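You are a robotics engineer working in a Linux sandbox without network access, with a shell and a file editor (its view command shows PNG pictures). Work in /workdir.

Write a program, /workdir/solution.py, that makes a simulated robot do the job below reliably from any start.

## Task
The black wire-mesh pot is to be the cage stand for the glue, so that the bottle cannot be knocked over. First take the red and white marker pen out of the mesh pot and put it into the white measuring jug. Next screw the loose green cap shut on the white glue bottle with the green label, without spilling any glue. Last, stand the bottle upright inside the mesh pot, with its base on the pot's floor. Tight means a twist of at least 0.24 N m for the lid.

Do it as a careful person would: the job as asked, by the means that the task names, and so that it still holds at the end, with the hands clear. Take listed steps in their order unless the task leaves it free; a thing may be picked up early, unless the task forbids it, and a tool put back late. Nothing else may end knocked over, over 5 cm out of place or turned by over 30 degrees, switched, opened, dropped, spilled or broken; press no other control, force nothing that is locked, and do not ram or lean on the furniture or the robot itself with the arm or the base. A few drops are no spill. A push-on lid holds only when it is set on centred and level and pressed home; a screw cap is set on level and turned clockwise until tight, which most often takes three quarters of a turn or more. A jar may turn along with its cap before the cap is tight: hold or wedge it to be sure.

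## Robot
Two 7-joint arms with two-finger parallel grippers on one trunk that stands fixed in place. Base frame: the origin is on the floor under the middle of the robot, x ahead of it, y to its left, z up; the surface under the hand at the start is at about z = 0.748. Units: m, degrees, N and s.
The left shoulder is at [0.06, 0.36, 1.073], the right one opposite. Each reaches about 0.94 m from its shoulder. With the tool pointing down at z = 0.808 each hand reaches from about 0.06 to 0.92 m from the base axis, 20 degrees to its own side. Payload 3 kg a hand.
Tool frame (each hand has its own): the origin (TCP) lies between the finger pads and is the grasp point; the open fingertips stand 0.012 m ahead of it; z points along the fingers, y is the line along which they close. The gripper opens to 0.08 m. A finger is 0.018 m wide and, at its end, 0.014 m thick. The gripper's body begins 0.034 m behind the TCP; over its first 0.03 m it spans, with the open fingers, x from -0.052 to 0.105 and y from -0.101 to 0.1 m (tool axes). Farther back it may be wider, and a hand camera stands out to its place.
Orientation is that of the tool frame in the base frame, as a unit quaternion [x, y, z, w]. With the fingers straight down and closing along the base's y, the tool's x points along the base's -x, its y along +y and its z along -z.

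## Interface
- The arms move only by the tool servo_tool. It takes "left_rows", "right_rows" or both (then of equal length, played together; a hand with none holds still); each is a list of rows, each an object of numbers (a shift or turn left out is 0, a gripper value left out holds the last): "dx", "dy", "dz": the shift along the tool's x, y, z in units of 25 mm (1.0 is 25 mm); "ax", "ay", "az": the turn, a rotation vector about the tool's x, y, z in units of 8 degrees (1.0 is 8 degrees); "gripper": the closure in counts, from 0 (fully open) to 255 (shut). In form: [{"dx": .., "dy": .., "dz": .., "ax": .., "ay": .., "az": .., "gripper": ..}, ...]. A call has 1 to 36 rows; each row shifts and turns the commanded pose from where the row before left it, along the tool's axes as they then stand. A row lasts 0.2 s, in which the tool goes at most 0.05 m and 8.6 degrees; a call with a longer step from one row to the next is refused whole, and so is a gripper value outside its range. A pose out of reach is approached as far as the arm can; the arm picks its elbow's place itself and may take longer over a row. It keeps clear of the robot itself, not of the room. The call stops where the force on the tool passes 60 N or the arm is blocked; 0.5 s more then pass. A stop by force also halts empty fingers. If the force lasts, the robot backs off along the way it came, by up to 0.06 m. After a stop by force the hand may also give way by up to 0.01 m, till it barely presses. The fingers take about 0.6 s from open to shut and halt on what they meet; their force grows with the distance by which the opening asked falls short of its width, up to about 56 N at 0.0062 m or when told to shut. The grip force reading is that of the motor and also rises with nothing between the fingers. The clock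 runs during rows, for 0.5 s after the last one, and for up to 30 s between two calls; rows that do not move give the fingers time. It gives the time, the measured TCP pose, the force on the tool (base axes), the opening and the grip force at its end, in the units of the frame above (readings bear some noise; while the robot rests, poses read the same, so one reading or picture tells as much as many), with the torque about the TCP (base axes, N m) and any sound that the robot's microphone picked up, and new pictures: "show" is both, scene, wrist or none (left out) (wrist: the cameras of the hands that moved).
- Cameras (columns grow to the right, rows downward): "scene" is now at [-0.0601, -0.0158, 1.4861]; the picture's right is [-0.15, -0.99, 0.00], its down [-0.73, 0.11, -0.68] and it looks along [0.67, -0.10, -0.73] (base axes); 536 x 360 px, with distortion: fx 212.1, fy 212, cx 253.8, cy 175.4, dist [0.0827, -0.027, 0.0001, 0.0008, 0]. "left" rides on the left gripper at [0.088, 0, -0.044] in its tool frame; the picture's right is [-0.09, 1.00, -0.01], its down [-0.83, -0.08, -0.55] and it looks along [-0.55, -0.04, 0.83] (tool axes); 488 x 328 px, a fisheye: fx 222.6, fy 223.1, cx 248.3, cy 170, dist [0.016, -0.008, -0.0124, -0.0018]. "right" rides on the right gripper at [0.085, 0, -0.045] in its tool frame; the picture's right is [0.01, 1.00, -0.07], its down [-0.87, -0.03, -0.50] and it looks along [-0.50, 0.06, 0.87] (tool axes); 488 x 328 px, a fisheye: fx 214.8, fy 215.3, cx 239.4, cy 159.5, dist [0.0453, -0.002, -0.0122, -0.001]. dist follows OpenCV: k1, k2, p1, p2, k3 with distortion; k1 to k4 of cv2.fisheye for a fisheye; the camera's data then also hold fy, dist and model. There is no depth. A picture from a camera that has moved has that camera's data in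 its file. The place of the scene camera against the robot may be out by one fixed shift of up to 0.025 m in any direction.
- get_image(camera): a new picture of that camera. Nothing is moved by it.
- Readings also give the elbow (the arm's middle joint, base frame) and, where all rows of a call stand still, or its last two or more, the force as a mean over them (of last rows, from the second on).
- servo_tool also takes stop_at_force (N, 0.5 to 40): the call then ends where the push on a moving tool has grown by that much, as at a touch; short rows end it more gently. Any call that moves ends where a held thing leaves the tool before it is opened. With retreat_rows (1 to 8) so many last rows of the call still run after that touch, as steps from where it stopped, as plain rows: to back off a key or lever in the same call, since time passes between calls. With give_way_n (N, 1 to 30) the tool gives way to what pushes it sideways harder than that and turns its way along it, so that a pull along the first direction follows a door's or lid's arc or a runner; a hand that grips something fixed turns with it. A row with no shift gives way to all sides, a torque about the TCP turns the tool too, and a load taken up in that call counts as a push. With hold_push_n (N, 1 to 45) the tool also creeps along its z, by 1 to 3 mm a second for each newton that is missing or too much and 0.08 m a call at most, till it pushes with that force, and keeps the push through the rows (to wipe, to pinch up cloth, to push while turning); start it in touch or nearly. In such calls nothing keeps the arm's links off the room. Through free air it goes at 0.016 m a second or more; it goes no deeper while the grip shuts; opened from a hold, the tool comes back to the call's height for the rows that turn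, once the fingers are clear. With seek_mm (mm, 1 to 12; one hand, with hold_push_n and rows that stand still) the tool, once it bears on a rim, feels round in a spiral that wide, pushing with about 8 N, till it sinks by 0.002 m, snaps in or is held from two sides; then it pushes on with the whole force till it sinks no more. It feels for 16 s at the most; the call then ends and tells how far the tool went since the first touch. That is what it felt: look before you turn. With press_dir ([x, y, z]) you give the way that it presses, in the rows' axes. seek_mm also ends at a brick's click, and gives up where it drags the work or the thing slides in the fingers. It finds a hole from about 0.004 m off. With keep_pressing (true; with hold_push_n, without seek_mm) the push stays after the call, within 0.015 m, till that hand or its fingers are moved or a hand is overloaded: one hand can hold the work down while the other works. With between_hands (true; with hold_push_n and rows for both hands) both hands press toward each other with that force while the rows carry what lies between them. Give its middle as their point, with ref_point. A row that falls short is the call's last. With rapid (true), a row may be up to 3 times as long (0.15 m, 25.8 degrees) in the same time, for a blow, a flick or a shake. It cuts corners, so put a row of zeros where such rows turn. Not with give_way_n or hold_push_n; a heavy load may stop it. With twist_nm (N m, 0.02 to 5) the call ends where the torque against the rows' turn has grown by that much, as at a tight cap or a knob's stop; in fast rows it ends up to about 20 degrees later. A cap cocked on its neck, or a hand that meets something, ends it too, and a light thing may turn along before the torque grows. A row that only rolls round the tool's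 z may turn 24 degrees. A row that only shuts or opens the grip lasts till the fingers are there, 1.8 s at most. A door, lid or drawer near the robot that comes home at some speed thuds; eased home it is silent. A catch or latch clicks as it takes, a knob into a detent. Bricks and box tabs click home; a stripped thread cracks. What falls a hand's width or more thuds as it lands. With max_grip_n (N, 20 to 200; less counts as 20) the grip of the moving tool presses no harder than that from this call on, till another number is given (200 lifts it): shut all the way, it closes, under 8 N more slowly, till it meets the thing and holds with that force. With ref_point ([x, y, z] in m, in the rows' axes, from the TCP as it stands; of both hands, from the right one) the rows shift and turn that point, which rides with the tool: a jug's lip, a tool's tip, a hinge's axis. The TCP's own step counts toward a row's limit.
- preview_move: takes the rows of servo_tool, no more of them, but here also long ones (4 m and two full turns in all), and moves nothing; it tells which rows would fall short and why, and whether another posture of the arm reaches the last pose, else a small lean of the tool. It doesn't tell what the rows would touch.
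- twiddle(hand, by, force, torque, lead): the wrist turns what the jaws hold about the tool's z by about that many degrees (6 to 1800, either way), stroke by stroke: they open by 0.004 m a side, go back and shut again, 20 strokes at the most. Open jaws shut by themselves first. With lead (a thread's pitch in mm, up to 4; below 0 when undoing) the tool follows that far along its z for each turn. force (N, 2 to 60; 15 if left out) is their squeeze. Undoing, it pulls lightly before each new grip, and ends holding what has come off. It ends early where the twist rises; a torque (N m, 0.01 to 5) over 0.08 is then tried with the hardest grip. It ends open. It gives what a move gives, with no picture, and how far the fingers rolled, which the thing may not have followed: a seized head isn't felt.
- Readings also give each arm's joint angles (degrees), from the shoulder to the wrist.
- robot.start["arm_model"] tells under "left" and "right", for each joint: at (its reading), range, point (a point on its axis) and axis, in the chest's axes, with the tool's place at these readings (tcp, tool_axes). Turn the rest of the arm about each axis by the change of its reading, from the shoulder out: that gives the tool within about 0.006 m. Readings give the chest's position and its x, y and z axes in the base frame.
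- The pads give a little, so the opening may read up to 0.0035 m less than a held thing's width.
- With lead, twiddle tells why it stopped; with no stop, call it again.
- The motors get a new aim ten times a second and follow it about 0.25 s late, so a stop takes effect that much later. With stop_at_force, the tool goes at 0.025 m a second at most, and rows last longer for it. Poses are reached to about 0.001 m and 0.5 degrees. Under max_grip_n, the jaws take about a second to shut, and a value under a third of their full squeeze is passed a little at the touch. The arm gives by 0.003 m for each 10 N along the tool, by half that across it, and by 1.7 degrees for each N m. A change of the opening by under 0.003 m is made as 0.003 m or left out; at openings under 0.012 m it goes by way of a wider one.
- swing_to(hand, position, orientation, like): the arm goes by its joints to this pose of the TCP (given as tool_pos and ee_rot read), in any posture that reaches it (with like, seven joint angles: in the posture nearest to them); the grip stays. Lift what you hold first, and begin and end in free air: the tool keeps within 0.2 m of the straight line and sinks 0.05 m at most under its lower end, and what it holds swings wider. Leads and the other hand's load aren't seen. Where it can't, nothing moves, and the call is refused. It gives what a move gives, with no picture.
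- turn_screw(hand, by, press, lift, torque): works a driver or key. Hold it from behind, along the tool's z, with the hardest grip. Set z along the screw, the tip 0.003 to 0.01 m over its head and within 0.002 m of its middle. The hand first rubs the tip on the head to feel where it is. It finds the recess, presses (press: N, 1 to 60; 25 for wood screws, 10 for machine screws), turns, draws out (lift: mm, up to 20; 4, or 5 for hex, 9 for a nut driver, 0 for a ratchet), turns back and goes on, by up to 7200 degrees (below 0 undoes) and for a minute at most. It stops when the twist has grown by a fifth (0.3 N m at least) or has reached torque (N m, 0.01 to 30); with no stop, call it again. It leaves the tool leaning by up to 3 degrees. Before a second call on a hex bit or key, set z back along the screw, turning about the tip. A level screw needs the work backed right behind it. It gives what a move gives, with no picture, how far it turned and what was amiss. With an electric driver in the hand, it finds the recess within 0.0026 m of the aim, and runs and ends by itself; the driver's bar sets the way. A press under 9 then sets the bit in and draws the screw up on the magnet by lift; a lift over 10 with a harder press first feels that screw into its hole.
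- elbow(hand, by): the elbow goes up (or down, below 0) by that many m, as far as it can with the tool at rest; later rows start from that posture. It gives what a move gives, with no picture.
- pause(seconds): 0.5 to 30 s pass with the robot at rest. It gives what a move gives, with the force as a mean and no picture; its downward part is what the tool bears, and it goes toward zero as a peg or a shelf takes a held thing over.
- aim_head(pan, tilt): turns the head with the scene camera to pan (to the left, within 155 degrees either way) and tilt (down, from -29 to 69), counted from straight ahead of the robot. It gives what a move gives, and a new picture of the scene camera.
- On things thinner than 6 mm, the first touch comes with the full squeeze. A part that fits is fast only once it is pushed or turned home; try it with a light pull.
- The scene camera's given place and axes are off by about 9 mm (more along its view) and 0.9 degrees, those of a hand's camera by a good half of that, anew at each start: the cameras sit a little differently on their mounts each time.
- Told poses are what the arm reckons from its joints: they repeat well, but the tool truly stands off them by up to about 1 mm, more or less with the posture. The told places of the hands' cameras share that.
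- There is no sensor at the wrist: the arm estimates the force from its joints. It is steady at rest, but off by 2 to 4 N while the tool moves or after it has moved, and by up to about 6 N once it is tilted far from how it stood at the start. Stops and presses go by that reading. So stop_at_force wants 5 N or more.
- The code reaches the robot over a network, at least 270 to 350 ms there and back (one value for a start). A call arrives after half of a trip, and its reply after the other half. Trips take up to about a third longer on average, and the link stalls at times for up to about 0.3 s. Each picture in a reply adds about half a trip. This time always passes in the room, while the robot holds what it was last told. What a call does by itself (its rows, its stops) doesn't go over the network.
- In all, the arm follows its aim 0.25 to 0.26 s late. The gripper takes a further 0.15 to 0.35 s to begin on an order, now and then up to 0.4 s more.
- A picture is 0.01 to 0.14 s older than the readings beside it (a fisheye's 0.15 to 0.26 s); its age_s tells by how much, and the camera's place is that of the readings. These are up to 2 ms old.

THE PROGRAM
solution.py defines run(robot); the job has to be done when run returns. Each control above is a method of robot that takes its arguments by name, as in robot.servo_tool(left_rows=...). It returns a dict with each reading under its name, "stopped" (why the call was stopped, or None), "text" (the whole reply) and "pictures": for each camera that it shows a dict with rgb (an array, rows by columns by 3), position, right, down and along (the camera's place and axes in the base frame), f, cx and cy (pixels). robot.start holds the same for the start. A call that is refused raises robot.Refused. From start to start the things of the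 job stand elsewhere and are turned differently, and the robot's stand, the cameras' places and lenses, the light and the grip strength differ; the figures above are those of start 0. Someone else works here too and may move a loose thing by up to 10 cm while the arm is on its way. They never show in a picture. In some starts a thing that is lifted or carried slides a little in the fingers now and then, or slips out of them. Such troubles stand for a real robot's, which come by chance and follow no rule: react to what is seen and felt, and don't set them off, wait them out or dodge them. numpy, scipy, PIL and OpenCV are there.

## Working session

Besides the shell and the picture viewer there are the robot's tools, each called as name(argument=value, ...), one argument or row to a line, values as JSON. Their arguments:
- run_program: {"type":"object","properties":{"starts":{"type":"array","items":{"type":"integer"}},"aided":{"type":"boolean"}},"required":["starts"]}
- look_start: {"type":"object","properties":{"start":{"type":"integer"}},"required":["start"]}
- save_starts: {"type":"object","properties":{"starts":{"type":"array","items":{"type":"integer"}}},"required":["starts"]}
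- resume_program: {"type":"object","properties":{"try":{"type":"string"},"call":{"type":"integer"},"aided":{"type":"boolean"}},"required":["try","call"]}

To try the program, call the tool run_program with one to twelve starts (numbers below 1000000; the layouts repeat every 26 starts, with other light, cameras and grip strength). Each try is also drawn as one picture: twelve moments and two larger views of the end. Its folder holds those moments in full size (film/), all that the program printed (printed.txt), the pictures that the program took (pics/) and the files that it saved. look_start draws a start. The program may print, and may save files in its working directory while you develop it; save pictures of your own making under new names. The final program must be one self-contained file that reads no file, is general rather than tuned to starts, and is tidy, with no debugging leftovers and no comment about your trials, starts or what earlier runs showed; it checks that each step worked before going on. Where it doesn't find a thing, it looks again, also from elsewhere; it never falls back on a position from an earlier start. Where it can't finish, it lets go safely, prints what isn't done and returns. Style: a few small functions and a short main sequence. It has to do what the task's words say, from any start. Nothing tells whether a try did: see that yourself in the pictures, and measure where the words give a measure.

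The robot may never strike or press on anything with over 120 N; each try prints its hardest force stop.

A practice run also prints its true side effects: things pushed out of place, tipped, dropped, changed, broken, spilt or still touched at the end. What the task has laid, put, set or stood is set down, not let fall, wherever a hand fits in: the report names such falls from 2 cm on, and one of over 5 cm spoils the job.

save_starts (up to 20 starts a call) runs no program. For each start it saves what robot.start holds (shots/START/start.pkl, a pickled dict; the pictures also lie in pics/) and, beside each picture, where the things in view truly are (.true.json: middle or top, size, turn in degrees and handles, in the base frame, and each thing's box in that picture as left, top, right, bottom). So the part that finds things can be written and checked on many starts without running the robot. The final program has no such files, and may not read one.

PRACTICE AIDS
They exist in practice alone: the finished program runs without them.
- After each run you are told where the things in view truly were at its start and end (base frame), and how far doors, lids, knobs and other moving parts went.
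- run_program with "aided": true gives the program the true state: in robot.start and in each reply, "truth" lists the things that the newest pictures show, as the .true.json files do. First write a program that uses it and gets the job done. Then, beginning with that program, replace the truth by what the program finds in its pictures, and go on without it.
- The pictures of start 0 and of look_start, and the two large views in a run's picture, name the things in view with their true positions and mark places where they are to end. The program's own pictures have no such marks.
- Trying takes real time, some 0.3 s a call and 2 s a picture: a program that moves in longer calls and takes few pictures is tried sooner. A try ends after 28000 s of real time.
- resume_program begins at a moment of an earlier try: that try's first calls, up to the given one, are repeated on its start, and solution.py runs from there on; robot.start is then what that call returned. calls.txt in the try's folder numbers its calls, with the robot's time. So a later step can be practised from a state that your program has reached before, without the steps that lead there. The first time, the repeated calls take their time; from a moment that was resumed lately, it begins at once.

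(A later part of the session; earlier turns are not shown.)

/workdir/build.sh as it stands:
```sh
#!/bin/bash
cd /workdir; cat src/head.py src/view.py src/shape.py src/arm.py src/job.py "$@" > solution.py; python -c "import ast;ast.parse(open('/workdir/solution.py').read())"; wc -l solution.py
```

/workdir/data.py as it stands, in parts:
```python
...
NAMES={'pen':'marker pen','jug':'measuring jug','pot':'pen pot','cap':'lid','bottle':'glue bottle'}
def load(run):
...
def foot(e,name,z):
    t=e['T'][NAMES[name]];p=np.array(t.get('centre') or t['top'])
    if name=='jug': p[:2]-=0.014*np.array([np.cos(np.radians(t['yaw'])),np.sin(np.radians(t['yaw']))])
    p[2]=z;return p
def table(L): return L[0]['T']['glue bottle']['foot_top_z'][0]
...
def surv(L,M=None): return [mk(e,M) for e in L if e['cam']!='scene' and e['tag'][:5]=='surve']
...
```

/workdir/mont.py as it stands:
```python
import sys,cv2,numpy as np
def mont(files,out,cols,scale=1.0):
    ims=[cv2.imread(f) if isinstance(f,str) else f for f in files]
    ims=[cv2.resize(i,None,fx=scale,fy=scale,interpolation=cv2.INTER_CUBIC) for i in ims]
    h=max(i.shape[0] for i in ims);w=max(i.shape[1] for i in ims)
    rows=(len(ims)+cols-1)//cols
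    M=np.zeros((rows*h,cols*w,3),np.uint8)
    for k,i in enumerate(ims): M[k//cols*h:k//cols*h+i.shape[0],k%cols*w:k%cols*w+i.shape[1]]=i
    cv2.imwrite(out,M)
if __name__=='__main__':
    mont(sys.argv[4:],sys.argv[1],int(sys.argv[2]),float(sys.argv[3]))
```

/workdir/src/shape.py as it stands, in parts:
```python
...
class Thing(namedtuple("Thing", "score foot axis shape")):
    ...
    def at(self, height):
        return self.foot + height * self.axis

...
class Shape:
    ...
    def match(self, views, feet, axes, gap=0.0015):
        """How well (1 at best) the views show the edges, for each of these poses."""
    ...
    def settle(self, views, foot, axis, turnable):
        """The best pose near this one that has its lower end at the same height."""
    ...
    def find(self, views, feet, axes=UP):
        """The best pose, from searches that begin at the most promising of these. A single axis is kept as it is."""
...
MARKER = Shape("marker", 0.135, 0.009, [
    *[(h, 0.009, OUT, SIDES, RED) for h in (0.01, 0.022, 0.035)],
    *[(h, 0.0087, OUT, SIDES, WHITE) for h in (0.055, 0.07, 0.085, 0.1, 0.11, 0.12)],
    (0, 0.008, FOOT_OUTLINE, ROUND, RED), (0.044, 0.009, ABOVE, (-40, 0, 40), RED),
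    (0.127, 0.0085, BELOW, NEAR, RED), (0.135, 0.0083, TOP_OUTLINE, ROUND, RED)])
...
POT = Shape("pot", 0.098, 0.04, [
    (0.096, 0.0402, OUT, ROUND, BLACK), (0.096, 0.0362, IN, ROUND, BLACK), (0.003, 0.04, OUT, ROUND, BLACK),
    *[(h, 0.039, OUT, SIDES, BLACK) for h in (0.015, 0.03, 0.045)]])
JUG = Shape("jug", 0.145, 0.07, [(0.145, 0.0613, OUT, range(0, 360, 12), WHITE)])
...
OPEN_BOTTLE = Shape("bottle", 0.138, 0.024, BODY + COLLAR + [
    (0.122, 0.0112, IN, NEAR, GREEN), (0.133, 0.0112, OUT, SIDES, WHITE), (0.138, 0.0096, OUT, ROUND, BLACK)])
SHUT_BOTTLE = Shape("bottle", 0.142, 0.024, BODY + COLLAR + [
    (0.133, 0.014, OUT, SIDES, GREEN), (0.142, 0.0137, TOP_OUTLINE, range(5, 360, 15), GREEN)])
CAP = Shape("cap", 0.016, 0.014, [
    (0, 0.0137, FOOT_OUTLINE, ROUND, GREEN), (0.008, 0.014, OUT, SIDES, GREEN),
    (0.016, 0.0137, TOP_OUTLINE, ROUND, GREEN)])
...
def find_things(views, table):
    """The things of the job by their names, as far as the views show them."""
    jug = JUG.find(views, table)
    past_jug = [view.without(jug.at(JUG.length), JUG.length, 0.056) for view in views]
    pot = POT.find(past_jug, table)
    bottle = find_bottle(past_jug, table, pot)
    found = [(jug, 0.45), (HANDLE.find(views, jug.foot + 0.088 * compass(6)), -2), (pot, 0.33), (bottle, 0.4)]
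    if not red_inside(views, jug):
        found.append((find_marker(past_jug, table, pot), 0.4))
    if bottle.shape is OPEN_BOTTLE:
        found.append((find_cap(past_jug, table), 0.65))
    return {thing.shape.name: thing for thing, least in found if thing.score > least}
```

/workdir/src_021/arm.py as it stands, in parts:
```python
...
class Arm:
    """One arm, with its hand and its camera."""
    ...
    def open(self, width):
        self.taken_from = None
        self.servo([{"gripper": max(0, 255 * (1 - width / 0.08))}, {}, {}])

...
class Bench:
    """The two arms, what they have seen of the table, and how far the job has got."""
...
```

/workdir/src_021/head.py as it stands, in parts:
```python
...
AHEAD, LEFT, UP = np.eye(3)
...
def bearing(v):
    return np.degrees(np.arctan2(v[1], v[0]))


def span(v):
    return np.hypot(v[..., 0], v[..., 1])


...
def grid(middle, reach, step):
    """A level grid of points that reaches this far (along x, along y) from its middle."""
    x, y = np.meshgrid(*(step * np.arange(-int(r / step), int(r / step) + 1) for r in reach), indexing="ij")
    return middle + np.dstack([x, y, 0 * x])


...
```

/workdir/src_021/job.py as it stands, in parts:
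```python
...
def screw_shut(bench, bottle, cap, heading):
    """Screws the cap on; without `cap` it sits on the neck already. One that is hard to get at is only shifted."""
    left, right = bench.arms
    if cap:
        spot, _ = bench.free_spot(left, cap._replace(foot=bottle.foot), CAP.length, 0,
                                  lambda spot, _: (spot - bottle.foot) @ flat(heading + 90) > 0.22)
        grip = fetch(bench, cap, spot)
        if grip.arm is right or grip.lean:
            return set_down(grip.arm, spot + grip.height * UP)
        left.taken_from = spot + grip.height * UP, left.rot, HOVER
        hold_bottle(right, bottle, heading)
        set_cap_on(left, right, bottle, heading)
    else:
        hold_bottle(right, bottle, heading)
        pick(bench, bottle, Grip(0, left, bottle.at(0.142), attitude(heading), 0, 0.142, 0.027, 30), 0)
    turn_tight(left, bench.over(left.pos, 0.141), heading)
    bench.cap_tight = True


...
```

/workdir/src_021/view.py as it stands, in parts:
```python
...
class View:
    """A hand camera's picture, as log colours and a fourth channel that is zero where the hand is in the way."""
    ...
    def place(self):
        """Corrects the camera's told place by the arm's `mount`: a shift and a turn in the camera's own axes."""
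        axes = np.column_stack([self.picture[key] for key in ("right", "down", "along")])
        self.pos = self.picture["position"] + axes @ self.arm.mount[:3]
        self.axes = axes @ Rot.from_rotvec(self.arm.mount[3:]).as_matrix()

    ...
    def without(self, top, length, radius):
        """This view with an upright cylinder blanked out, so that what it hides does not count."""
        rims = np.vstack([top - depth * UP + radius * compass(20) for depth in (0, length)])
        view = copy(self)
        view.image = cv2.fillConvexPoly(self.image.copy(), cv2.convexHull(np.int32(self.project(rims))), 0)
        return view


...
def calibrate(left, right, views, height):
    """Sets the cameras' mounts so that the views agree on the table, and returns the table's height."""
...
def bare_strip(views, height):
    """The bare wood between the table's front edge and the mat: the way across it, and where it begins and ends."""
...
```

```bash
cd /workdir && grep -n hold_bottle runs/022_start112/trace.txt | head -12 | cut -c1-260; echo; grep -h hold_bottle runs/020_start25/trace.txt | cut -c1-260; cat fk.py
```

```text
181:181 371.2 cap_onto_bottle/screw_shut/hold_bottle/swing r  [0.6807, 0.0613, 1.0781] w 0.0799 0.0 F [-0.7, 0.8, 0.2] Mz 0.16 -0.1 q [49, 25, -8, 104, -116, 53, -43]  
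182:182 372.6 cap_onto_bottle/screw_shut/hold_bottle/swing/move r  [0.6808, 0.061, 1.078] w 0.0799 0.0 F [-1.2, 0.8, 0.3] Mz 0.16 0.01 q [49, 25, -8, 104, -117, 53, -42]  
184:184 376.3 cap_onto_bottle/screw_shut/hold_bottle/creep/move r {'stop_at_force': 10} [0.6811, 0.061, 1.0293] w 0.0799 0.0 F [-0.9, -0.8, 1.2] Mz 0.17 0.14 q [49, 29, -8, 104, -119, 56, -38]  
185:185 377.4 cap_onto_bottle/screw_shut/hold_bottle/creep/move r {'stop_at_force': 10} [0.6811, 0.0609, 1.0294] w 0.0799 0.1 F [-0.9, -0.8, 1.2] Mz 0.14 0.14 q [49, 29, -8, 104, -119, 56, -38]  
186:186 378.4 cap_onto_bottle/screw_shut/hold_bottle/creep/move r {'stop_at_force': 10} [0.6811, 0.0609, 1.0293] w 0.0799 0.0 F [-0.9, -0.8, 1.2] Mz 0.16 0.14 q [49, 29, -8, 104, -119, 56, -38]  
187:187 379.6 cap_onto_bottle/screw_shut/hold_bottle/creep/move r {'stop_at_force': 10} [0.6811, 0.0609, 1.0294] w 0.0799 0.1 F [-0.9, -0.8, 1.2] Mz 0.16 0.14 q [49, 29, -8, 104, -119, 56, -38]  
250:249 513.4 cap_onto_bottle/screw_shut/hold_bottle/swing r  [0.6806, 0.0609, 1.0782] w 0.0799 0.0 F [-1.4, -1.4, 0.2] Mz 0.06 0.13 q [50, 25, -9, 104, -116, 53, -43]  
251:250 514.8 cap_onto_bottle/screw_shut/hold_bottle/swing/move r  [0.6807, 0.0606, 1.0784] w 0.0799 0.0 F [-1.4, -1.4, 0.0] Mz 0.05 0.13 q [50, 25, -9, 104, -116, 53, -43]  
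253:252 518.5 cap_onto_bottle/screw_shut/hold_bottle/creep/move r {'stop_at_force': 10} [0.6812, 0.0607, 1.0296] w 0.0799 0.1 F [-0.8, -0.6, 0.3] Mz 0.06 0.23 q [50, 29, -8, 104, -118, 55, -38]  
254:253 519.6 cap_onto_bottle/screw_shut/hold_bottle/creep/move r {'stop_at_force': 10} [0.6812, 0.0606, 1.0296] w 0.0799 0.0 F [-0.8, -0.7, 0.3] Mz 0.06 0.22 q [50, 29, -8, 104, -118, 55, -38]  
255:254 520.6 cap_onto_bottle/screw_shut/hold_bottle/creep/move r {'stop_at_force': 10} [0.6812, 0.0606, 1.0296] w 0.0799 0.1 F [-0.7, -0.7, 0.3] Mz 0.07 0.23 q [50, 29, -8, 104, -118, 55, -38]  
256:255 521.7 cap_onto_bottle/screw_shut/hold_bottle/creep/move r {'stop_at_force': 10} [0.6812, 0.0606, 1.0296] w 0.0799 0.1 F [-0.8, -0.7, 0.3] Mz 0.06 0.23 q [50, 29, -8, 104, -118, 55, -38]  

242 490.9 cap_onto_bottle/cap_onto_bottle/screw_shut/hold_bottle/swing r  [0.6426, 0.0851, 1.0662] w 0.08 0.1 F [4.3, -1.5, 2.7] Mz 0.03 0.09 q [52, 23, -7, 108, -118, 55, -41]  
243 492.4 cap_onto_bottle/cap_onto_bottle/screw_shut/hold_bottle/swing/move r  [0.6429, 0.0846, 1.0663] w 0.08 0.1 F [3.4, -1.2, 3.2] Mz 0.02 0.04 q [52, 23, -7, 108, -118, 55, -40]  
245 496.6 cap_onto_bottle/cap_onto_bottle/screw_shut/hold_bottle/creep/move r {'stop_at_force': 10} [0.6441, 0.0851, 0.9975] w 0.08 0.2 F [1.9, -0.5, 3.8] Mz 0.02 0.16 q [52, 30, -6, 107, -121, 58, -34]  
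246 497.6 cap_onto_bottle/cap_onto_bottle/screw_shut/hold_bottle/creep/move r {'stop_at_force': 10} [0.6441, 0.085, 0.9976] w 0.08 0.1 F [1.8, -0.5, 4.0] Mz 0.02 0.16 q [52, 30, -6, 107, -121, 58, -34]  
247 498.7 cap_onto_bottle/cap_onto_bottle/screw_shut/hold_bottle/creep/move r {'stop_at_force': 10} [0.6441, 0.085, 0.9976] w 0.08 0.0 F [2.0, -0.7, 3.8] Mz 0.03 0.18 q [52, 30, -6, 107, -121, 58, -34]  
248 499.7 cap_onto_bottle/cap_onto_bottle/screw_shut/hold_bottle/creep/move r {'stop_at_force': 10} [0.6441, 0.085, 0.9976] w 0.08 0.1 F [1.7, -0.5, 4.1] Mz 0.03 0.17 q [52, 30, -6, 107, -121, 58, -34]  
310 630.2 cap_onto_bottle/cap_onto_bottle/screw_shut/hold_bottle/swing r  [0.6429, 0.0853, 1.0662] w 0.08 0.1 F [4.0, -1.7, 2.5] Mz -0.04 0.02 q [52, 23, -7, 108, -118, 55, -40]  
311 631.7 cap_onto_bottle/cap_onto_bottle/screw_shut/hold_bottle/swing/move r  [0.6431, 0.0849, 1.0663] w 0.08 0.1 F [3.8, -1.7, 2.6] Mz -0.04 0.02 q [52, 23, -7, 108, -118, 55, -40]  
313 640.2 cap_onto_bottle/cap_onto_bottle/screw_shut/hold_bottle/creep/move r {'stop_at_force': 10} [0.6442, 0.0859, 0.8859] w 0.08 0.2 F [3.0, -0.6, 4.3] Mz -0.04 0.16 q [52, 43, -6, 103, -123, 63, -26]  
314 644.6 cap_onto_bottle/cap_onto_bottle/screw_shut/hold_bottle/creep/move r {'stop_at_force': 10} [0.645, 0.0851, 0.8061] w 0.08 0.1 F [3.7, -0.2, 3.9] Mz -0.06 0.0 q [52, 54, -6, 96, -123, 66, -22]  
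315 646.0 cap_onto_bottle/cap_onto_bottle/screw_shut/hold_bottle/creep/move r {'stop_at_force': 10} [0.643, 0.0852, 0.8058] w 0.08 0.0 F [2.5, 0.4, 3.6] Mz -0.05 -0.07 q [52, 54, -6, 97, -124, 66, -21]  
317 650.7 cap_onto_bottle/cap_onto_bottle/screw_shut/hold_bottle/creep/move r {'stop_at_force': 10} [0.7133, 0.0829, 0.8023] w 0.08 0.1 F [2.5, -0.9, 2.4] Mz -0.05 0.14 q [48, 61, -7, 83, -126, 59, -24]  
318 653.8 cap_onto_bottle/cap_onto_bottle/screw_shut/hold_bottle/grip/shut r {'max_grip_n': 40} [0.7133, 0.083, 0.8025] w 0.045 31.7 F [2.4, -1.0, 2.3] Mz -0.06 0.15 q [48, 61, -7, 83, -126, 59, -24]  
from data import *
ST=pickle.load(open('shots/0/start.pkl','rb'))
def fk(side,q):
    m=ST['arm_model'][side];P=np.array(m['point']+[m['tcp']],float);A=np.array(m['axis'],float)
    for i in range(7):
        R=Rot.from_rotvec(A[i]*(q[i]-m['at'][i]),degrees=True);P[i+1:]=P[i]+R.apply(P[i+1:]-P[i])
        if i<6: A[i+1:]=R.apply(A[i+1:])
    return P+ST['chest position']
if __name__=='__main__':
    import re
    for run in sys.argv[2:]:
        for l in open(f'runs/{run}/trace.txt'):
            m=re.match(r'(\d+) [\d.]+ (\S+) (\w) .* q (\[.*?\])',l)
            if m and re.search(sys.argv[1],m[2]):
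                P=fk({'l':'left','r':'right'}[m[3]],eval(m[4]))-[0,0,0.75];print(run,m[1],m[2][-28:],m[4],'elbow',P[3].round(2),'wrist',P[5].round(2),'tcp',P[7].round(2))
```

```bash
cd /workdir && sed -n 170,183p runs/022_start112/trace.txt | cut -c1-230; cat > src/x.py <<'E'

def run(robot):
    l,r=Arm(robot,'left'),Arm(robot,'right')
    print(l.pos,bearing(l.rot.apply(AHEAD)),robot.start['left_joint angles'],r.pos,bearing(r.rot.apply(UP)))
    d=r.rot.inv().apply(-0.02*UP)/0.025
    rows=[dict(dx=d[0],dy=d[1],dz=d[2])]*13
    print(robot.preview_move(right_rows=rows)['text'][:900])
    print(robot.servo_tool(right_rows=rows,stop_at_force=10)['text'][:500])
E
./build.sh src/x.py
```

```text
173 353.0 cap_onto_bottle/screw_shut/fetch/pick/travel/move l  [0.6984, 0.2973, 0.9939] w 0.061 0.1 F [0.2, -1.1, -0.9] Mz 0.09 -0.07 q [2, 20, 4, 103, -2, 57, -164]  
174 RECHECK cap 0.88 (0.697,0.297) e1
175 355.9 cap_onto_bottle/screw_shut/fetch/pick/move l  [0.6971, 0.2972, 0.8202] w 0.061 0.0 F [0.3, 0.2, 0.3] Mz 0.11 -0.01 q [2, 36, 4, 106, -4, 38, -162]  
176 RECHECK cap 0.88 (0.697,0.296) e1
177 359.9 cap_onto_bottle/screw_shut/fetch/pick/creep/move l {'stop_at_force': 10} [0.6967, 0.2962, 0.7699] w 0.061 0.1 F [0.5, 0.1, 1.0] Mz 0.25 0.0 q [2, 42, 4, 105, -5, 33, -162]  
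178 363.4 cap_onto_bottle/screw_shut/fetch/pick/grip/shut l {'max_grip_n': 30} [0.6967, 0.2963, 0.77] w 0.0268 30.4 F [0.4, 0.0, 1.1] Mz 0.25 0.02 q [2, 42, 4, 105, -5, 33, -162]  
178    T {'cap': ([0.698, 0.296, 0.763], -77.0, 0)}
179 365.0 cap_onto_bottle/screw_shut/fetch/pick/move l  [0.6977, 0.2962, 0.7951] w 0.0268 30.5 F [0.6, -0.2, -1.4] Mz -0.02 0.01 q [1, 39, 5, 106, -5, 35, -162]  
179    T {'cap': ([0.699, 0.296, 0.788], -77.0, 0)}
180 367.2 cap_onto_bottle/screw_shut/fetch/travel/move l  [0.7654, 0.2757, 0.7943] w 0.0268 30.2 F [-0.2, -0.2, -0.3] Mz 0.18 -0.01 q [2, 50, 5, 86, -6, 45, -162]  
180    T {'cap': ([0.767, 0.276, 0.788], -78.0, 0)}
181 371.2 cap_onto_bottle/screw_shut/hold_bottle/swing r  [0.6807, 0.0613, 1.0781] w 0.0799 0.0 F [-0.7, 0.8, 0.2] Mz 0.16 -0.1 q [49, 25, -8, 104, -116, 53, -43]  
182 372.6 cap_onto_bottle/screw_shut/hold_bottle/swing/move r  [0.6808, 0.061, 1.078] w 0.0799 0.0 F [-1.2, 0.8, 0.3] Mz 0.16 0.01 q [49, 25, -8, 104, -117, 53, -42]  
183 RECHECK bottle 0.61 (0.757,0.056) e2
858 solution.py
```

resume_program(
  try="022_start112",
  call=182,
)

```text
start 112: the program ran to its end; ended at 376 s after 2 calls; force stops 0; side effects: glue bottle/cap is still touched; picture: runs/023_start112/film.png
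truly, at the start (base frame, m): marker pen middle [0.825, -0.058, 0.827], turned 112.0 degrees; measuring jug middle [0.757, -0.428, 0.828], turned -116.0 degrees; glue bottle middle [0.676, 0.057, 0.824], turned -80.0 degrees; pen pot top [0.842, -0.058, 0.759], turned 5.0 degrees; lid middle [0.698, 0.297, 0.763], turned -77.0 degrees
truly, at the end (base frame, m): marker pen middle [0.762, -0.415, 0.827], turned 63.0 degrees; measuring jug middle [0.757, -0.428, 0.828], turned -116.0 degrees; glue bottle middle [0.755, 0.056, 0.824], turned -78.0 degrees; pen pot top [0.842, -0.058, 0.759], turned 5.0 degrees; lid middle [0.767, 0.276, 0.788], turned -78.0 degrees; felt pen middle [0.948, 0.461, 0.763], turned -89.0 degrees; pencil middle [0.952, 0.499, 0.76], turned -2.0 degrees; felt pen cap middle [0.998, 0.462, 0.763], turned -89.0 degrees; pen pot middle [0.842, -0.058, 0.804], turned 5.0 degrees; paint box lid middle [1.009, 0.078, 0.816], turned to 122.0 degrees (shut 0.0, open 122.0); small dipper cup middle [1.076, 0.216, 0.783], turned -87.0 degrees; watercolour paint box middle [1.083, 0.093, 0.77], turned -79.0 degrees; bauble card middle [0.923, 0.612, 0.756], turned -80.0 degrees; eraser middle [1.107, 0.476, 0.762], turned -17.0 degrees; art book middle [1.159, 0.327, 0.766], turned -71.0 degrees; art book cover middle [1.16, 0.326, 0.773], turned to -0.0 degrees (shut 0.0, open 180.0)
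truly, parts that move: paint box lid turns from 0 (shut) to 122 (open) degrees: 122 at the start, 122 to 122 on the way, 122 at the end; art book cover turns from 0 (shut) to 180 (open) degrees: -0 at the start, -0 to -0 on the way, -0 at the end
[0.7657 0.2759 0.7942] 8.146761493957861 [2.3, 49.7, 5.5, 85.6, -5.8, 45.2, -161.9] [0.6809 0.061  1.0778] -4.2927904996003505
right hand would fall short: row 3, 4, 5, 6, 7, 8, 9, 10, 11, 12, 13 (row 3: the arm would meet the other arm; short by 0.013 m and 0.0 degrees; another posture of the arm reaches the last pose)
time_s: 375.7
left_tool_pos: [0.7657, 0.2759, 0.7942]
left_ee_rot: [0.997, 0.071, -0.002, 0.0]
left_contact_force: [0.5, -0.3, -0.7]
left_moment: [-0.02, 0.12, 0.15]
left_gripper_width: 0.0268
left_grip_force: 30.2
left_joint angles: [2.3, 49.7, 5.5, 85.6, -5.8, 45.2, -161.9]
left_elbow: [0.3529, 0.3399, 1.2148]
right_tool_pos: [0.6811, 0.061, 1.0305]
right_ee_rot: [0.724, -0.027, 0.689, 0.025]
right_contact_force: [-0.1, -0.5, 0.7]
right_moment: [-0.15, -0.05, 0.04]
right_gripper_width: 0.0799
```

```bash
cd /workdir && cat plan.py; cat plan2.py; sed -i 's/@ flat(heading + 90) > 0.22)/@ flat(heading + 90) > 0.27)/' src/job.py; python plan.py | cut -c1-330
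```

```text
# offline planning dry run: executes the step logic with teleporting things
from data import *
import data as D, sys
S=pickle.load(open('scenes.pkl','rb'));START=pickle.load(open('shots/0/start.pkl','rb'))
def bench(k):
    b=Bench(NS(start=START));s=S[k];b.height=s['z'];b.strip=s['strip'];b.things={n:Thing(*t[:3],getattr(D,t[3])) for n,t in s['things'].items()};return b
def dry(b,only=False):
    out=[];st={}
    def pick(bench,thing,grip,lift): st['t']=thing;st['g']=grip;st['turn']=False;out.append(f"{thing.shape.name[0]}:{grip.arm.side[0]}{grip.lean}/{grip.cost:.0f}^{lift*100:.0f}")
    def set_down(arm,pos):
        t=st['t'];n=t.shape.name;f=b.over(pos);out[-1]+=f'>{span(f-t.foot)*100:.0f}'
        if span(f-b.things['jug'].foot)<0.02: del b.things[n];b.marker_in_jug=True;return
        ax=UP
        g=st['g']
        if n=='marker' and level(t.axis) and not can_upend(g): ax=flat(st['h']);f=f+t.shape.radius*UP-g.height*ax
        if n=='cap' and t.axis[2]<0.9:
            turn=57-st['g'].lean
            if t.axis[2]<-0.5: ax=flat(st['h']) if turn>70 else -UP
            else: ax=UP if turn>40 else flat(st['h'])
            if ax[2]<0.9: f=f+(0.014 if level(ax) else 0.008)*UP-0.008*ax
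        b.things[n]=t._replace(foot=f+np.r_[np.random.normal(0,0.001,2),0],axis=ax)
    def hold(right,bottle,h): out.append(f'H{h:.0f}e{(bottle.foot@b.strip[0]-b.strip[1])*100:.0f}')
    def tight(*a): b.things.pop('cap',None);b.things['bottle']=b.things['bottle']._replace(shape=SHUT_BOTTLE)
    def mv(s,pos,rot=None,*a,**k):
        if rot is not None: st['h']=bearing(rot.apply(AHEAD))
    D.pick,D.set_down,D.hold_bottle,D.turn_tight=pick,set_down,hold,tight;D.set_cap_on=lambda *a:0;D.recheck=lambda v,t:t
    Arm.travel=Arm.move=Arm.creep=mv;Arm.look=lambda s:NS(without=lambda *x:0)
    for i in range(12):
        if not steps_left(b) or only and b.marker_in_jug: return True,out
        try: steps_left(b)[0](b)
        except Trouble as e: return False,out+[str(e)]
    return False,out
if __name__=='__main__':
    for k in sorted(S): ok,o=dry(bench(k));print(k,ok,*o)
from plan import *
from collections import Counter
import os
if os.environ.get("ALT"): exec(open(os.environ["ALT"]).read(),D.__dict__)
F=[];rng=np.random.default_rng(1)
def free(b,n,p,r):
    a,f,k=b.strip
    return f+min(r,0.04)<p@a<k+0.02 and all(span(p-o.foot)>r+o.shape.radius+0.005 for m,o in b.things.items() if m!=n and (n,m) not in(('jug','handle'),('pot','marker')))
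for mode in sys.argv[1:]:
  C=Counter()
  for k in list(S)*6:
    b=bench(k);T=b.things
    while True:
        d=flat(rng.uniform(0,360))
        if mode in T:
            sh=d*rng.uniform(0.03,0.1)
            if not free(b,mode,T[mode].foot+sh,T[mode].shape.radius): continue
            for n in {'jug':['jug','handle'],'pot':['pot','marker']}.get(mode,[mode]): T[n]=T[n]._replace(foot=T[n].foot+sh)
        elif mode=='lm':
            p=T['pot'].foot+(T['jug'].foot-T['pot'].foot)*rng.uniform()+d*0.09
            if not all(free(b,'marker',p+d*x,0.01) for x in(-0.065,0,0.065)): continue
            T['marker']=T['marker']._replace(foot=p-d*0.067+0.009*UP,axis=d)
        elif mode=='pm': T['marker']=T['marker']._replace(foot=T['pot'].foot+2*FLOOR-0.015*d,axis=unit(UP+0.45*d))
        elif mode in('ic','sc'):
            p=b.inland(T['bottle'].foot)+LEFT*rng.uniform(0,0.22)+d*rng.uniform(0,0.11)
            if not free(b,'cap',p,0.014): continue
            d=flat(rng.uniform(0,360))
            T['cap']=T['cap']._replace(foot=p+0.016*UP,axis=-UP) if mode=='ic' else T['cap']._replace(foot=p+0.014*UP,axis=d)
        elif mode=='lb':
            p=T['pot'].foot+(T['bottle'].foot-T['pot'].foot)*rng.uniform()+d*0.09
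            if not all(free(b,'bottle',p+d*x,0.024) for x in(-0.05,0,0.05)): continue
            T['bottle']=Thing(1,p-d*0.07+0.024*UP,d,SHUT_BOTTLE);del T['cap'],T['marker'];b.marker_in_jug=True
        break
    T0={n:(t.foot,t.axis,t.shape.length,t.shape.radius) for n,t in T.items()};ok,o=dry(b);ok or F.append((mode,k,T0,o));C[('ok%d'%sum(x[0]==mode[1] for x in o)) if ok else o[-1]]+=1
  print(mode,dict(C))
pickle.dump(F,open('fail_'+sys.argv[1]+os.environ.get('ALT','')[:4]+'.pkl','wb'))
0 True m:r0/1^18>38 b:l0/1^2>9 c:l0/1^2 H-5e6 b:l0/1^13>17
1 True m:r28/29^18>41 b:r0/1^2>6 c:l0/1^2 H-11e13 b:l16/18^13>12
2 True m:r8/9^18>42 b:r0/1^2>6 c:l0/1^13 H-5e10 b:r8/9^13>16
3 True m:r0/1^18>24 b:r0/1^2>9 c:l0/1^2 H-6e14 b:r0/1^13>19
4 True m:r4/5^18>30 b:l0/1^2>11 c:l0/1^2 H-3e6 b:l0/1^13>10
5 True m:r0/1^18>39 b:l0/1^2>15 c:l0/1^2 H-9e6 b:l0/1^13>11
6 True m:r0/1^18>21 b:l0/1^2>6 c:l0/1^2 H7e15 b:r20/22^13>28
8 True m:r20/22^18>36 b:l0/1^2>8 c:l0/1^2 H-4e14 b:r20/22^13>14
9 True m:r0/1^18>29 c:l0/1^2 H-8e18 b:r0/1^13>19
10 True m:r32/34^18>41 b:l0/1^2>9 c:l0/1^2 H8e14 b:l16/18^13>14
11 True m:r4/5^18>23 b:r0/1^2>8 c:l0/1^2 H-9e14 b:r4/6^13>16
12 True m:r4/6^18>30 b:l4/6^2>4 c:l0/1^2 H-2e14 b:l16/18^13>17
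13 True m:r0/1^18>23 b:r0/1^2>7 c:l0/1^2 H-11e14 b:r0/1^13>19
14 True m:r4/5^18>33 b:l0/1^2>11 c:l0/1^2 H7e14 b:l16/18^13>17
15 True m:l12/17^18>18 b:l0/1^2>14 c:l0/1^2 H5e13 b:l0/1^13>12
16 True m:r0/1^18>21 b:l0/1^2>4 c:l0/1^2 H-1e14 b:r0/1^13>35
17 True m:r0/1^18>47 b:r0/2^2>4 c:l0/1^2 H-9e17 b:r0/1^13>15
18 True m:r0/1^18>27 b:l0/1^2>3 c:l0/1^2 H-1e14 b:r0/1^13>34
19 True m:r28/39^18>20 b:l4/5^2>12 c:l0/1^2 H-6e14 b:r20/22^13>20
20 True m:r0/1^18>15 b:l16/18^2>5 c:l0/1^2 H-6e16 b:r16/18^13>17
21 True m:r0/1^18>22 b:l0/1^2>4 c:l0/1^2 H5e14 b:r20/22^13>22
22 True m:r0/1^18>13 b:r0/1^2>15 c:l0/1^2 H-12e10 b:r0/1^13>28
23 True m:r0/1^18>32 b:r0/1^2>11 c:l0/1^2 H-11e15 b:r0/1^13>22
24 True m:r0/1^18>33 c:l0/1^2 H-1e14 b:r0/2^13>16
25 True m:r0/1^18>19 c:l0/1^2 H-1e17 b:r8/10^13>45
```

```bash
cd /workdir && cat > rp.py <<'E'
# replay surveys of a run without log, from its pics/ folder
from data import *
import json,os
def views(run,start):
    out=[];arms={};rel={}
    for f in sorted(glob.glob(f'runs/{run}/pics/*.json'),key=lambda f:int(os.path.basename(f).split('_')[0])):
        n,c=os.path.basename(f)[:-5].split('_')
        if c=='scene': continue
        p=json.load(open(f));p['rgb']=cv2.imread(f[:-4]+'png')[...,::-1]
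        A=Rot.from_matrix(np.column_stack([p[k] for k in('right','down','along')]))
        if c not in rel:
            R=Rot.from_quat(start[c+'_ee_rot']);rel[c]=(A.inv()*R,A.inv().apply(np.subtract(start[c+'_tool_pos'],p['position'])));arms[c]=NS(mount=np.zeros(6),width=0.08)
        a=arms[c];a.rot=A*rel[c][0];a.pos=p['position']+A.apply(rel[c][1])
        v=View(p,a);v.n=int(n);v.c=c;v.tcp=a.pos;out.append(v)
    return out,arms
def surveys(V):
    s=''.join(v.c[0] for v in V);import re
    return [V[m.start():m.end()] for m in re.finditer('rrrrrlllll',s)]
if __name__=='__main__':
    start=pickle.load(open(f'runs/{sys.argv[2]}/log.pkl','rb'))[0]['state']
    V,arms=views(sys.argv[1],start);S=surveys(V)
    b=Bench(NS(start=start|dict(pictures={v.c:v.picture for v in V[:2]})))
    b.height=calibrate(arms['left'],arms['right'],V[:2]+S[0],0.748);b.strip=bare_strip(S[0],b.height);print(b.height,b.strip)
    for s in S:
        T=find_things(s,b.table(0,0.36,0.7,0.005))
        print(s[0].n,' | '.join(f"{n}{'S'*(t.shape is SHUT_BOTTLE)} {t.score:.2f} {t.foot[:2].round(3)}" for n,t in T.items()),flush=True)
E
python rp.py 021_start111 022_start111; grep SURVEY runs/022_start111/trace.txt | cut -c1-250
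```

```text
0.7575482334082005 (array([0.9945, 0.1045, 0.    ]), np.float64(0.5900000000000001), np.float64(0.85))
9 jug 0.77 [ 0.72  -0.436] | handle 0.24 [ 0.704 -0.348] | pot 0.57 [ 0.677 -0.101] | bottle 0.57 [0.658 0.074] | marker 0.73 [ 0.67  -0.115] | cap 0.89 [0.668 0.286]
99 handle 0.20 [ 0.698 -0.356]
163 handle 0.20 [ 0.711 -0.345] | bottle 0.40 [ 0.755 -0.458]
215 handle 0.22 [ 0.695 -0.353]
265 handle 0.18 [ 0.695 -0.352]
324 handle 0.20 [ 0.71  -0.345] | bottle 0.43 [ 0.755 -0.46 ]
390 handle 0.23 [ 0.696 -0.354]
495 handle 0.21 [ 0.695 -0.352]
566 handle 0.22 [ 0.697 -0.354]
37 SURVEY 0.7577 False ['jug 0.76 (0.721,-0.436) e2', 'pot 0.57 (0.677,-0.102) e1', 'bottle 0.59 (0.658,0.074) e1', 'marker 0.73 (0.670,-0.115) e1', 'cap 0.90 (0.667,0.287) e0']
106 SURVEY 0.7577 True ['jug 0.76 (0.720,-0.437) e2', 'pot 0.62 (0.677,-0.102) e1', 'bottle 0.58 (0.658,0.074) e1', 'cap 0.89 (0.667,0.287) e0']
168 SURVEY 0.7577 True ['jug 0.76 (0.720,-0.437) e2', 'pot 0.59 (0.676,-0.102) e2', 'bottle 0.55 (0.728,0.073) e0', 'cap 0.90 (0.667,0.286) e1']
269 SURVEY 0.7577 True ['jug 0.75 (0.720,-0.436) e2', 'pot 0.60 (0.677,-0.102) e1', 'bottleS 0.52 (0.729,0.072) e1']
338 SURVEY 0.7577 True ['jug 0.74 (0.720,-0.438) e3', 'pot 0.58 (0.677,-0.102) e1', 'bottleS 0.79 (0.676,-0.101) e1']
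```

```bash
cd /workdir && sed -i 's/^    for s in S:/    for v in V: v.place()\n    for s in S:/' rp.py && python rp.py 021_start111 022_start111
```

```text
0.7575482334082005 (array([0.9945, 0.1045, 0.    ]), np.float64(0.5900000000000001), np.float64(0.85))
9 jug 0.77 [ 0.72  -0.436] | handle 0.24 [ 0.704 -0.348] | pot 0.57 [ 0.677 -0.101] | bottle 0.57 [0.658 0.074] | marker 0.73 [ 0.67  -0.115] | cap 0.89 [0.668 0.286]
99 jug 0.75 [ 0.72  -0.438] | handle 0.18 [ 0.704 -0.347] | pot 0.62 [ 0.677 -0.101] | bottle 0.57 [0.658 0.073] | cap 0.89 [0.667 0.287]
163 jug 0.77 [ 0.72  -0.437] | handle 0.20 [ 0.695 -0.349] | pot 0.57 [ 0.677 -0.101] | bottle 0.59 [0.658 0.071] | cap 0.89 [0.667 0.286]
215 jug 0.74 [ 0.72  -0.436] | handle 0.22 [ 0.704 -0.347] | pot 0.61 [ 0.677 -0.102] | bottle 0.57 [0.658 0.072] | cap 0.90 [0.667 0.286]
265 jug 0.75 [ 0.72  -0.437] | handle 0.18 [ 0.693 -0.352] | pot 0.64 [ 0.677 -0.101] | bottle 0.59 [0.658 0.071] | cap 0.90 [0.667 0.286]
324 jug 0.75 [ 0.72  -0.436] | handle 0.22 [ 0.693 -0.35 ] | pot 0.59 [ 0.676 -0.102] | bottle 0.54 [0.705 0.071] | cap 0.90 [0.667 0.286]
390 jug 0.77 [ 0.72  -0.436] | handle 0.21 [ 0.704 -0.347] | pot 0.62 [ 0.677 -0.101] | bottle 0.52 [0.725 0.07 ] | cap 0.88 [0.667 0.287]
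495 jug 0.74 [ 0.72  -0.437] | handle 0.19 [ 0.694 -0.351] | pot 0.62 [ 0.677 -0.101] | bottleS 0.51 [0.725 0.069]
566 jug 0.74 [ 0.72  -0.436] | handle 0.22 [ 0.703 -0.348] | pot 0.59 [ 0.677 -0.102] | bottleS 0.76 [ 0.679 -0.102]
```

```bash
cd /workdir && cat > t20.py <<'E'
from rp import *
start=pickle.load(open(f'runs/022_start111/log.pkl','rb'))[0]['state']
V,arms=views('021_start111',start);S=surveys(V)
b=Bench(NS(start=start|dict(pictures={v.c:v.picture for v in V[:2]})))
b.height=calibrate(arms['left'],arms['right'],V[:2]+S[0],0.748);b.strip=bare_strip(S[0],b.height)
for v in V: v.place()
true=np.array([0.658,0.071,0])
for s in S[2:4]:
  jug=JUG.find(s,b.table(0,0.36,0.7,0.005));pj=[view.without(jug.at(JUG.length), JUG.length, 0.056) for view in s]
  for off in product((0,0.0025),(0,0.0025),(0,)):
    t=(b.table(0,0.36,0.7,0.005)+off).reshape(-1,3)
    sc=OPEN_BOTTLE.match(pj,t,UP,0.003);o=[]
    for _ in range(8):
        k=np.argmax(sc);r=OPEN_BOTTLE.settle(pj,t[k],UP,False);o.append(f"{sc[k]:.2f}>{r.score:.2f}@{span(t[k]-true)*1000:.0f}");sc[span(t-t[k])<0.01]=-2
    print(s[0].n,off,*o,flush=True)
E
python t20.py
```

```text
163 (0, 0, 0) 0.35>0.36@543 0.34>0.35@523 0.34>0.35@483 0.28>0.35@513 0.27>0.59@3 0.25>0.34@494 0.21>0.36@534 0.19>0.20@557
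163 (0, 0.0025, 0) 0.42>0.59@2 0.33>0.34@515 0.29>0.32@481 0.26>0.35@525 0.24>0.35@506 0.23>0.23@527 0.22>0.12@560 0.22>0.19@560
163 (0.0025, 0, 0) 0.33>0.59@3 0.32>0.35@518 0.31>0.35@508 0.30>0.35@483 0.24>0.32@528 0.22>0.36@534 0.22>0.23@525 0.21>0.12@558
163 (0.0025, 0.0025, 0) 0.49>0.59@1 0.35>0.36@541 0.34>0.35@486 0.33>0.35@511 0.28>0.35@520 0.24>0.31@530 0.22>0.20@502 0.21>0.20@560
215 (0, 0, 0) 0.34>0.31@488 0.34>0.36@483 0.31>0.28@563 0.29>0.42@503 0.28>0.57@3 0.27>0.28@552 0.25>0.22@534 0.22>0.28@477
215 (0, 0.0025, 0) 0.43>0.57@2 0.37>0.38@481 0.33>0.31@490 0.27>0.25@549 0.26>0.35@502 0.24>0.22@532 0.23>0.28@555 0.22>0.31@480
215 (0.0025, 0, 0) 0.38>0.35@500 0.35>0.42@508 0.33>0.38@484 0.30>0.28@563 0.29>0.35@493 0.29>0.57@3 0.24>0.30@515 0.23>0.22@547
215 (0.0025, 0.0025, 0) 0.47>0.57@1 0.38>0.42@505 0.38>0.35@502 0.35>0.36@481 0.33>0.38@487 0.30>0.31@490 0.29>0.30@512 0.24>0.28@555
```

```bash
cd /workdir && python - <<'E'
p='src/shape.py';s=open(p).read()
s=s.replace("""    past_jug = [view.without(jug.at(JUG.length), JUG.length, 0.056) for view in views]
""","""    past_jug = [view.without(jug.at(JUG.length), JUG.length, 0.056) for view in views]
    table = table[span(table - jug.foot) > 0.065]
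""")
open(p,'w').write(s)
E
cat > t21.py <<'E'
# worst-case grid offset: rank of the true candidate, true score, best false score
from data import *
from multiprocessing import Pool
def f(run):
    L=load(run);M=L[0].get('cal');o=[]
    if not M: return ''
    b=Bench(NS(start=pickle.load(open('shots/0/start.pkl','rb'))));b.height=M['z'];b.strip=bare_strip(surv([e for e in L if e['sv']==0],M),b.height)
    svs=sorted({e['sv'] for e in L})
    for sv in (svs[0],svs[-2]):
        V=surv([e for e in L if e['sv']==sv],M)
        if len(V)<10: continue
        e=V[-1].e;r=[];T=e['T']
        jf=foot(e,'jug',b.height);pj=[v.without(jf+JUG.length*UP,JUG.length,0.056) for v in V]
        shut='lid' in T and T['lid']['centre'][2]>b.height+0.1
        for n,sh,vs in(('jug',JUG,V),('pot',POT,pj),('bottle',SHUT_BOTTLE if shut else OPEN_BOTTLE,pj),('cap',CAP,pj),('pen',MARKER,pj)):
            if NAMES[n] not in T or n=='cap' and shut or n=='pen' and sv or T[NAMES[n]].get('tilt',0)>5: continue
            true=foot(e,n,b.height+0.002*(n=='pen'))
            t=grid(true+[0.0025,0.0025,0],(0.4,1.3),0.005).reshape(-1,3);a,fr,_=b.strip
            t=t[(t@a>fr)&(t@a<fr+0.36)&(abs(t@np.cross(UP,a))<0.7)&((span(t-jf)>0.065)|(n=='jug'))]
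            sc=sh.match(vs,t,UP,0.003);rank=None;ts=0;fs=-1
            for i in range(8):
                k=np.argmax(sc);x=sh.settle(vs,t[k],UP,False);sc[span(t-t[k])<0.01]=-2
                if span(x.foot-true)<0.007: rank=i if rank is None else rank;ts=max(ts,x.score)
                else: fs=max(fs,x.score)
            r.append(f"{n}{'S'*(sh is SHUT_BOTTLE)} #{rank} {ts:.2f}/{fs:.2f}")
        o.append(f"{run[5:]}:{sv} "+' | '.join(r))
    return '\n'.join(o)
if __name__=='__main__':
    cv2.setNumThreads(1)
    for r in Pool(2).imap(f,sys.argv[1:]): print(r,flush=True)
E
nproc; ls -d runs/01[6-9]_* runs/02[02]_* | wc -l; timeout 570 python t21.py $(ls -d runs/018_* runs/020_* runs/022_*) 2>&1 | cut -c1-160
```

```text
2
50
018_start1:0 jug #0 0.72/0.16 | pot #0 0.50/0.21 | bottle #0 0.76/0.14 | cap #0 0.91/0.44
018_start1:8 jug #0 0.73/0.12 | pot #0 0.55/0.16 | bottleS #0 0.86/0.13
018_start11:0 jug #0 0.73/0.22 | pot #0 0.52/0.20 | bottle #0 0.75/0.13 | cap #0 0.90/0.44
018_start11:7 jug #0 0.69/0.19 | pot #0 0.58/0.21 | bottleS #0 0.77/0.13
018_start14:0 jug #0 0.70/0.17 | pot #0 0.53/0.21 | bottle #0 0.70/0.07 | cap #0 0.89/0.43
018_start14:4 jug #0 0.67/0.17 | pot #0 0.56/0.24 | bottleS #0 0.60/0.11
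018_start16:0 jug #0 0.74/0.19 | pot #0 0.54/0.08 | bottle #0 0.66/-0.05 | cap #0 0.89/0.39
018_start16:5 jug #0 0.75/0.10 | pot #0 0.58/0.08 | bottleS #0 0.75/-0.02
018_start23:0 jug #0 0.68/0.20 | pot #0 0.57/0.24 | bottle #0 0.73/0.16 | cap #0 0.92/0.45
018_start23:5 jug #0 0.77/0.18 | pot #0 0.61/0.20 | bottleS #0 0.81/0.17
018_start25:0 jug #0 0.73/0.13 | pot #0 0.60/0.17 | bottle #0 0.58/0.13 | cap #0 0.89/0.37
018_start25:2 jug #0 0.75/0.17 | pot #0 0.68/0.15 | bottleS #0 0.61/0.01
018_start3:0 jug #0 0.68/0.24 | pot #0 0.60/0.22 | bottle #0 0.56/0.14 | cap #0 0.88/0.33
018_start3:3 jug #0 0.65/0.23 | pot #0 0.60/0.19 | bottle #0 0.57/0.14 | cap #0 0.86/0.32
018_start6:0 jug #0 0.70/0.18 | pot #0 0.56/0.21 | bottle #0 0.75/0.12 | cap #0 0.89/0.47
018_start6:3 jug #0 0.71/0.25 | pot #0 0.60/0.22 | bottleS #0 0.68/0.14
018_start7:0 jug #0 0.73/0.22 | pot #0 0.54/0.24 | bottle #0 0.66/0.27 | cap #0 0.91/0.57
018_start7:3 jug #0 0.72/0.19 | pot #0 0.57/0.27 | bottle #0 0.66/0.22 | cap #0 0.90/0.42
018_start9:0 jug #0 0.76/0.17 | pot #0 0.59/0.22 | bottle #0 0.67/0.10 | cap #0 0.91/0.40
018_start9:4 pot #0 0.63/0.18 | bottle #0 0.63/0.07 | cap #0 0.90/0.33
020_start1:0 jug #0 0.72/0.14 | pot #0 0.50/0.21 | bottle #0 0.77/0.14 | cap #0 0.91/0.43
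020_start1:8 jug #0 0.73/0.12 | pot #0 0.51/0.17 | bottle #0 0.79/0.15 | cap #0 0.90/0.45
020_start13:0 jug #0 0.76/0.16 | pot #0 0.55/0.19 | bottle #0 0.72/0.07 | cap #0 0.91/0.34
020_start13:3 jug #0 0.74/0.12 | pot #0 0.60/0.23 | bottle #0 0.74/0.05 | cap #0 0.90/0.35
020_start14:0 jug #0 0.68/0.17 | pot #0 0.52/0.18 | bottle #0 0.71/0.09 | cap #0 0.89/0.41
020_start14:7 jug #0 0.67/0.17 | pot #0 0.58/0.24 | bottleS #0 0.61/0.21
020_start16:0 jug #0 0.74/0.18 | pot #0 0.56/0.08 | bottle #0 0.67/-0.03 | cap #0 0.89/0.39
020_start16:4 jug #0 0.72/0.03 | pot #0 0.60/0.13 | bottleS #0 0.72/-0.08
020_start2:0 jug #0 0.62/0.21 | pot #0 0.51/0.20 | bottle #0 0.54/0.06 | cap #0 0.88/0.43
020_start2:3 jug #0 0.66/0.20 | pot #0 0.58/0.18 | bottleS #0 0.79/0.09
020_start21:0 jug #0 0.68/0.09 | pot #0 0.49/0.13 | bottle #0 0.73/-0.00 | cap #0 0.90/0.40
020_start21:3 jug #0 0.68/0.16 | pot #0 0.55/0.16 | bottle #0 0.71/0.02 | cap #0 0.90/0.39
020_start25:0 jug #0 0.74/0.22 | pot #0 0.59/0.17 | bottle #0 0.59/0.14 | cap #0 0.90/0.40
020_start25:5 jug #0 0.75/0.19 | pot #0 0.69/0.17 | bottleS #0 0.59/0.05
020_start3:0 jug #0 0.69/0.22 | pot #0 0.61/0.22 | bottle #0 0.57/0.14 | cap #0 0.88/0.38
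020_start3:5 jug #0 0.68/0.17 | pot #0 0.62/0.19 | bottleS #0 0.65/0.19
020_start5:0 jug #0 0.71/0.13 | pot #0 0.53/0.22 | bottle #0 0.71/0.11 | cap #0 0.91/0.37
020_start5:4 jug #0 0.69/0.09 | pot #0 0.60/0.23 | bottleS #0 0.61/0.14
020_start6:0 jug #0 0.70/0.22 | pot #0 0.57/0.20 | bottle #0 0.72/0.15 | cap #0 0.89/0.42
020_start6:3 jug #0 0.70/0.19 | pot #0 0.61/0.21 | bottleS #0 0.66/0.14
020_start7:0 jug #0 0.75/0.22 | pot #0 0.53/0.27 | bottle #0 0.68/0.27 | cap #0 0.91/0.46
020_start7:3 jug #0 0.77/0.19 | pot #0 0.57/0.26 | bottle #0 0.68/0.23 | cap #0 0.90/0.46
020_start9:0 jug #0 0.76/0.16 | pot #0 0.58/0.20 | bottle #0 0.68/0.10 | cap #0 0.91/0.39
020_start9:6 jug #0 0.76/0.21 | pot #0 0.61/0.19 | bottleS #0 0.73/0.14
022_start111:0 jug #0 0.75/0.10 | pot #0 0.57/0.18 | bottle #0 0.57/0.04 | cap #0 0.90/0.32
022_start111:3 jug #0 0.75/0.16 | pot #0 0.60/0.20 | bottleS #0 0.52/0.08
022_start112:0 jug #0 0.73/0.18 | pot #0 0.62/0.22 | bottle #0 0.62/0.05 | cap #0 0.88/0.43
022_start112:4 jug #0 0.74/0.16 | pot #0 0.59/0.25 | bottle #0 0.60/0.08 | cap #0 0.85/0.50
```

```bash
cd /workdir && ./build.sh src/rec.py
```

```text
912 solution.py
```

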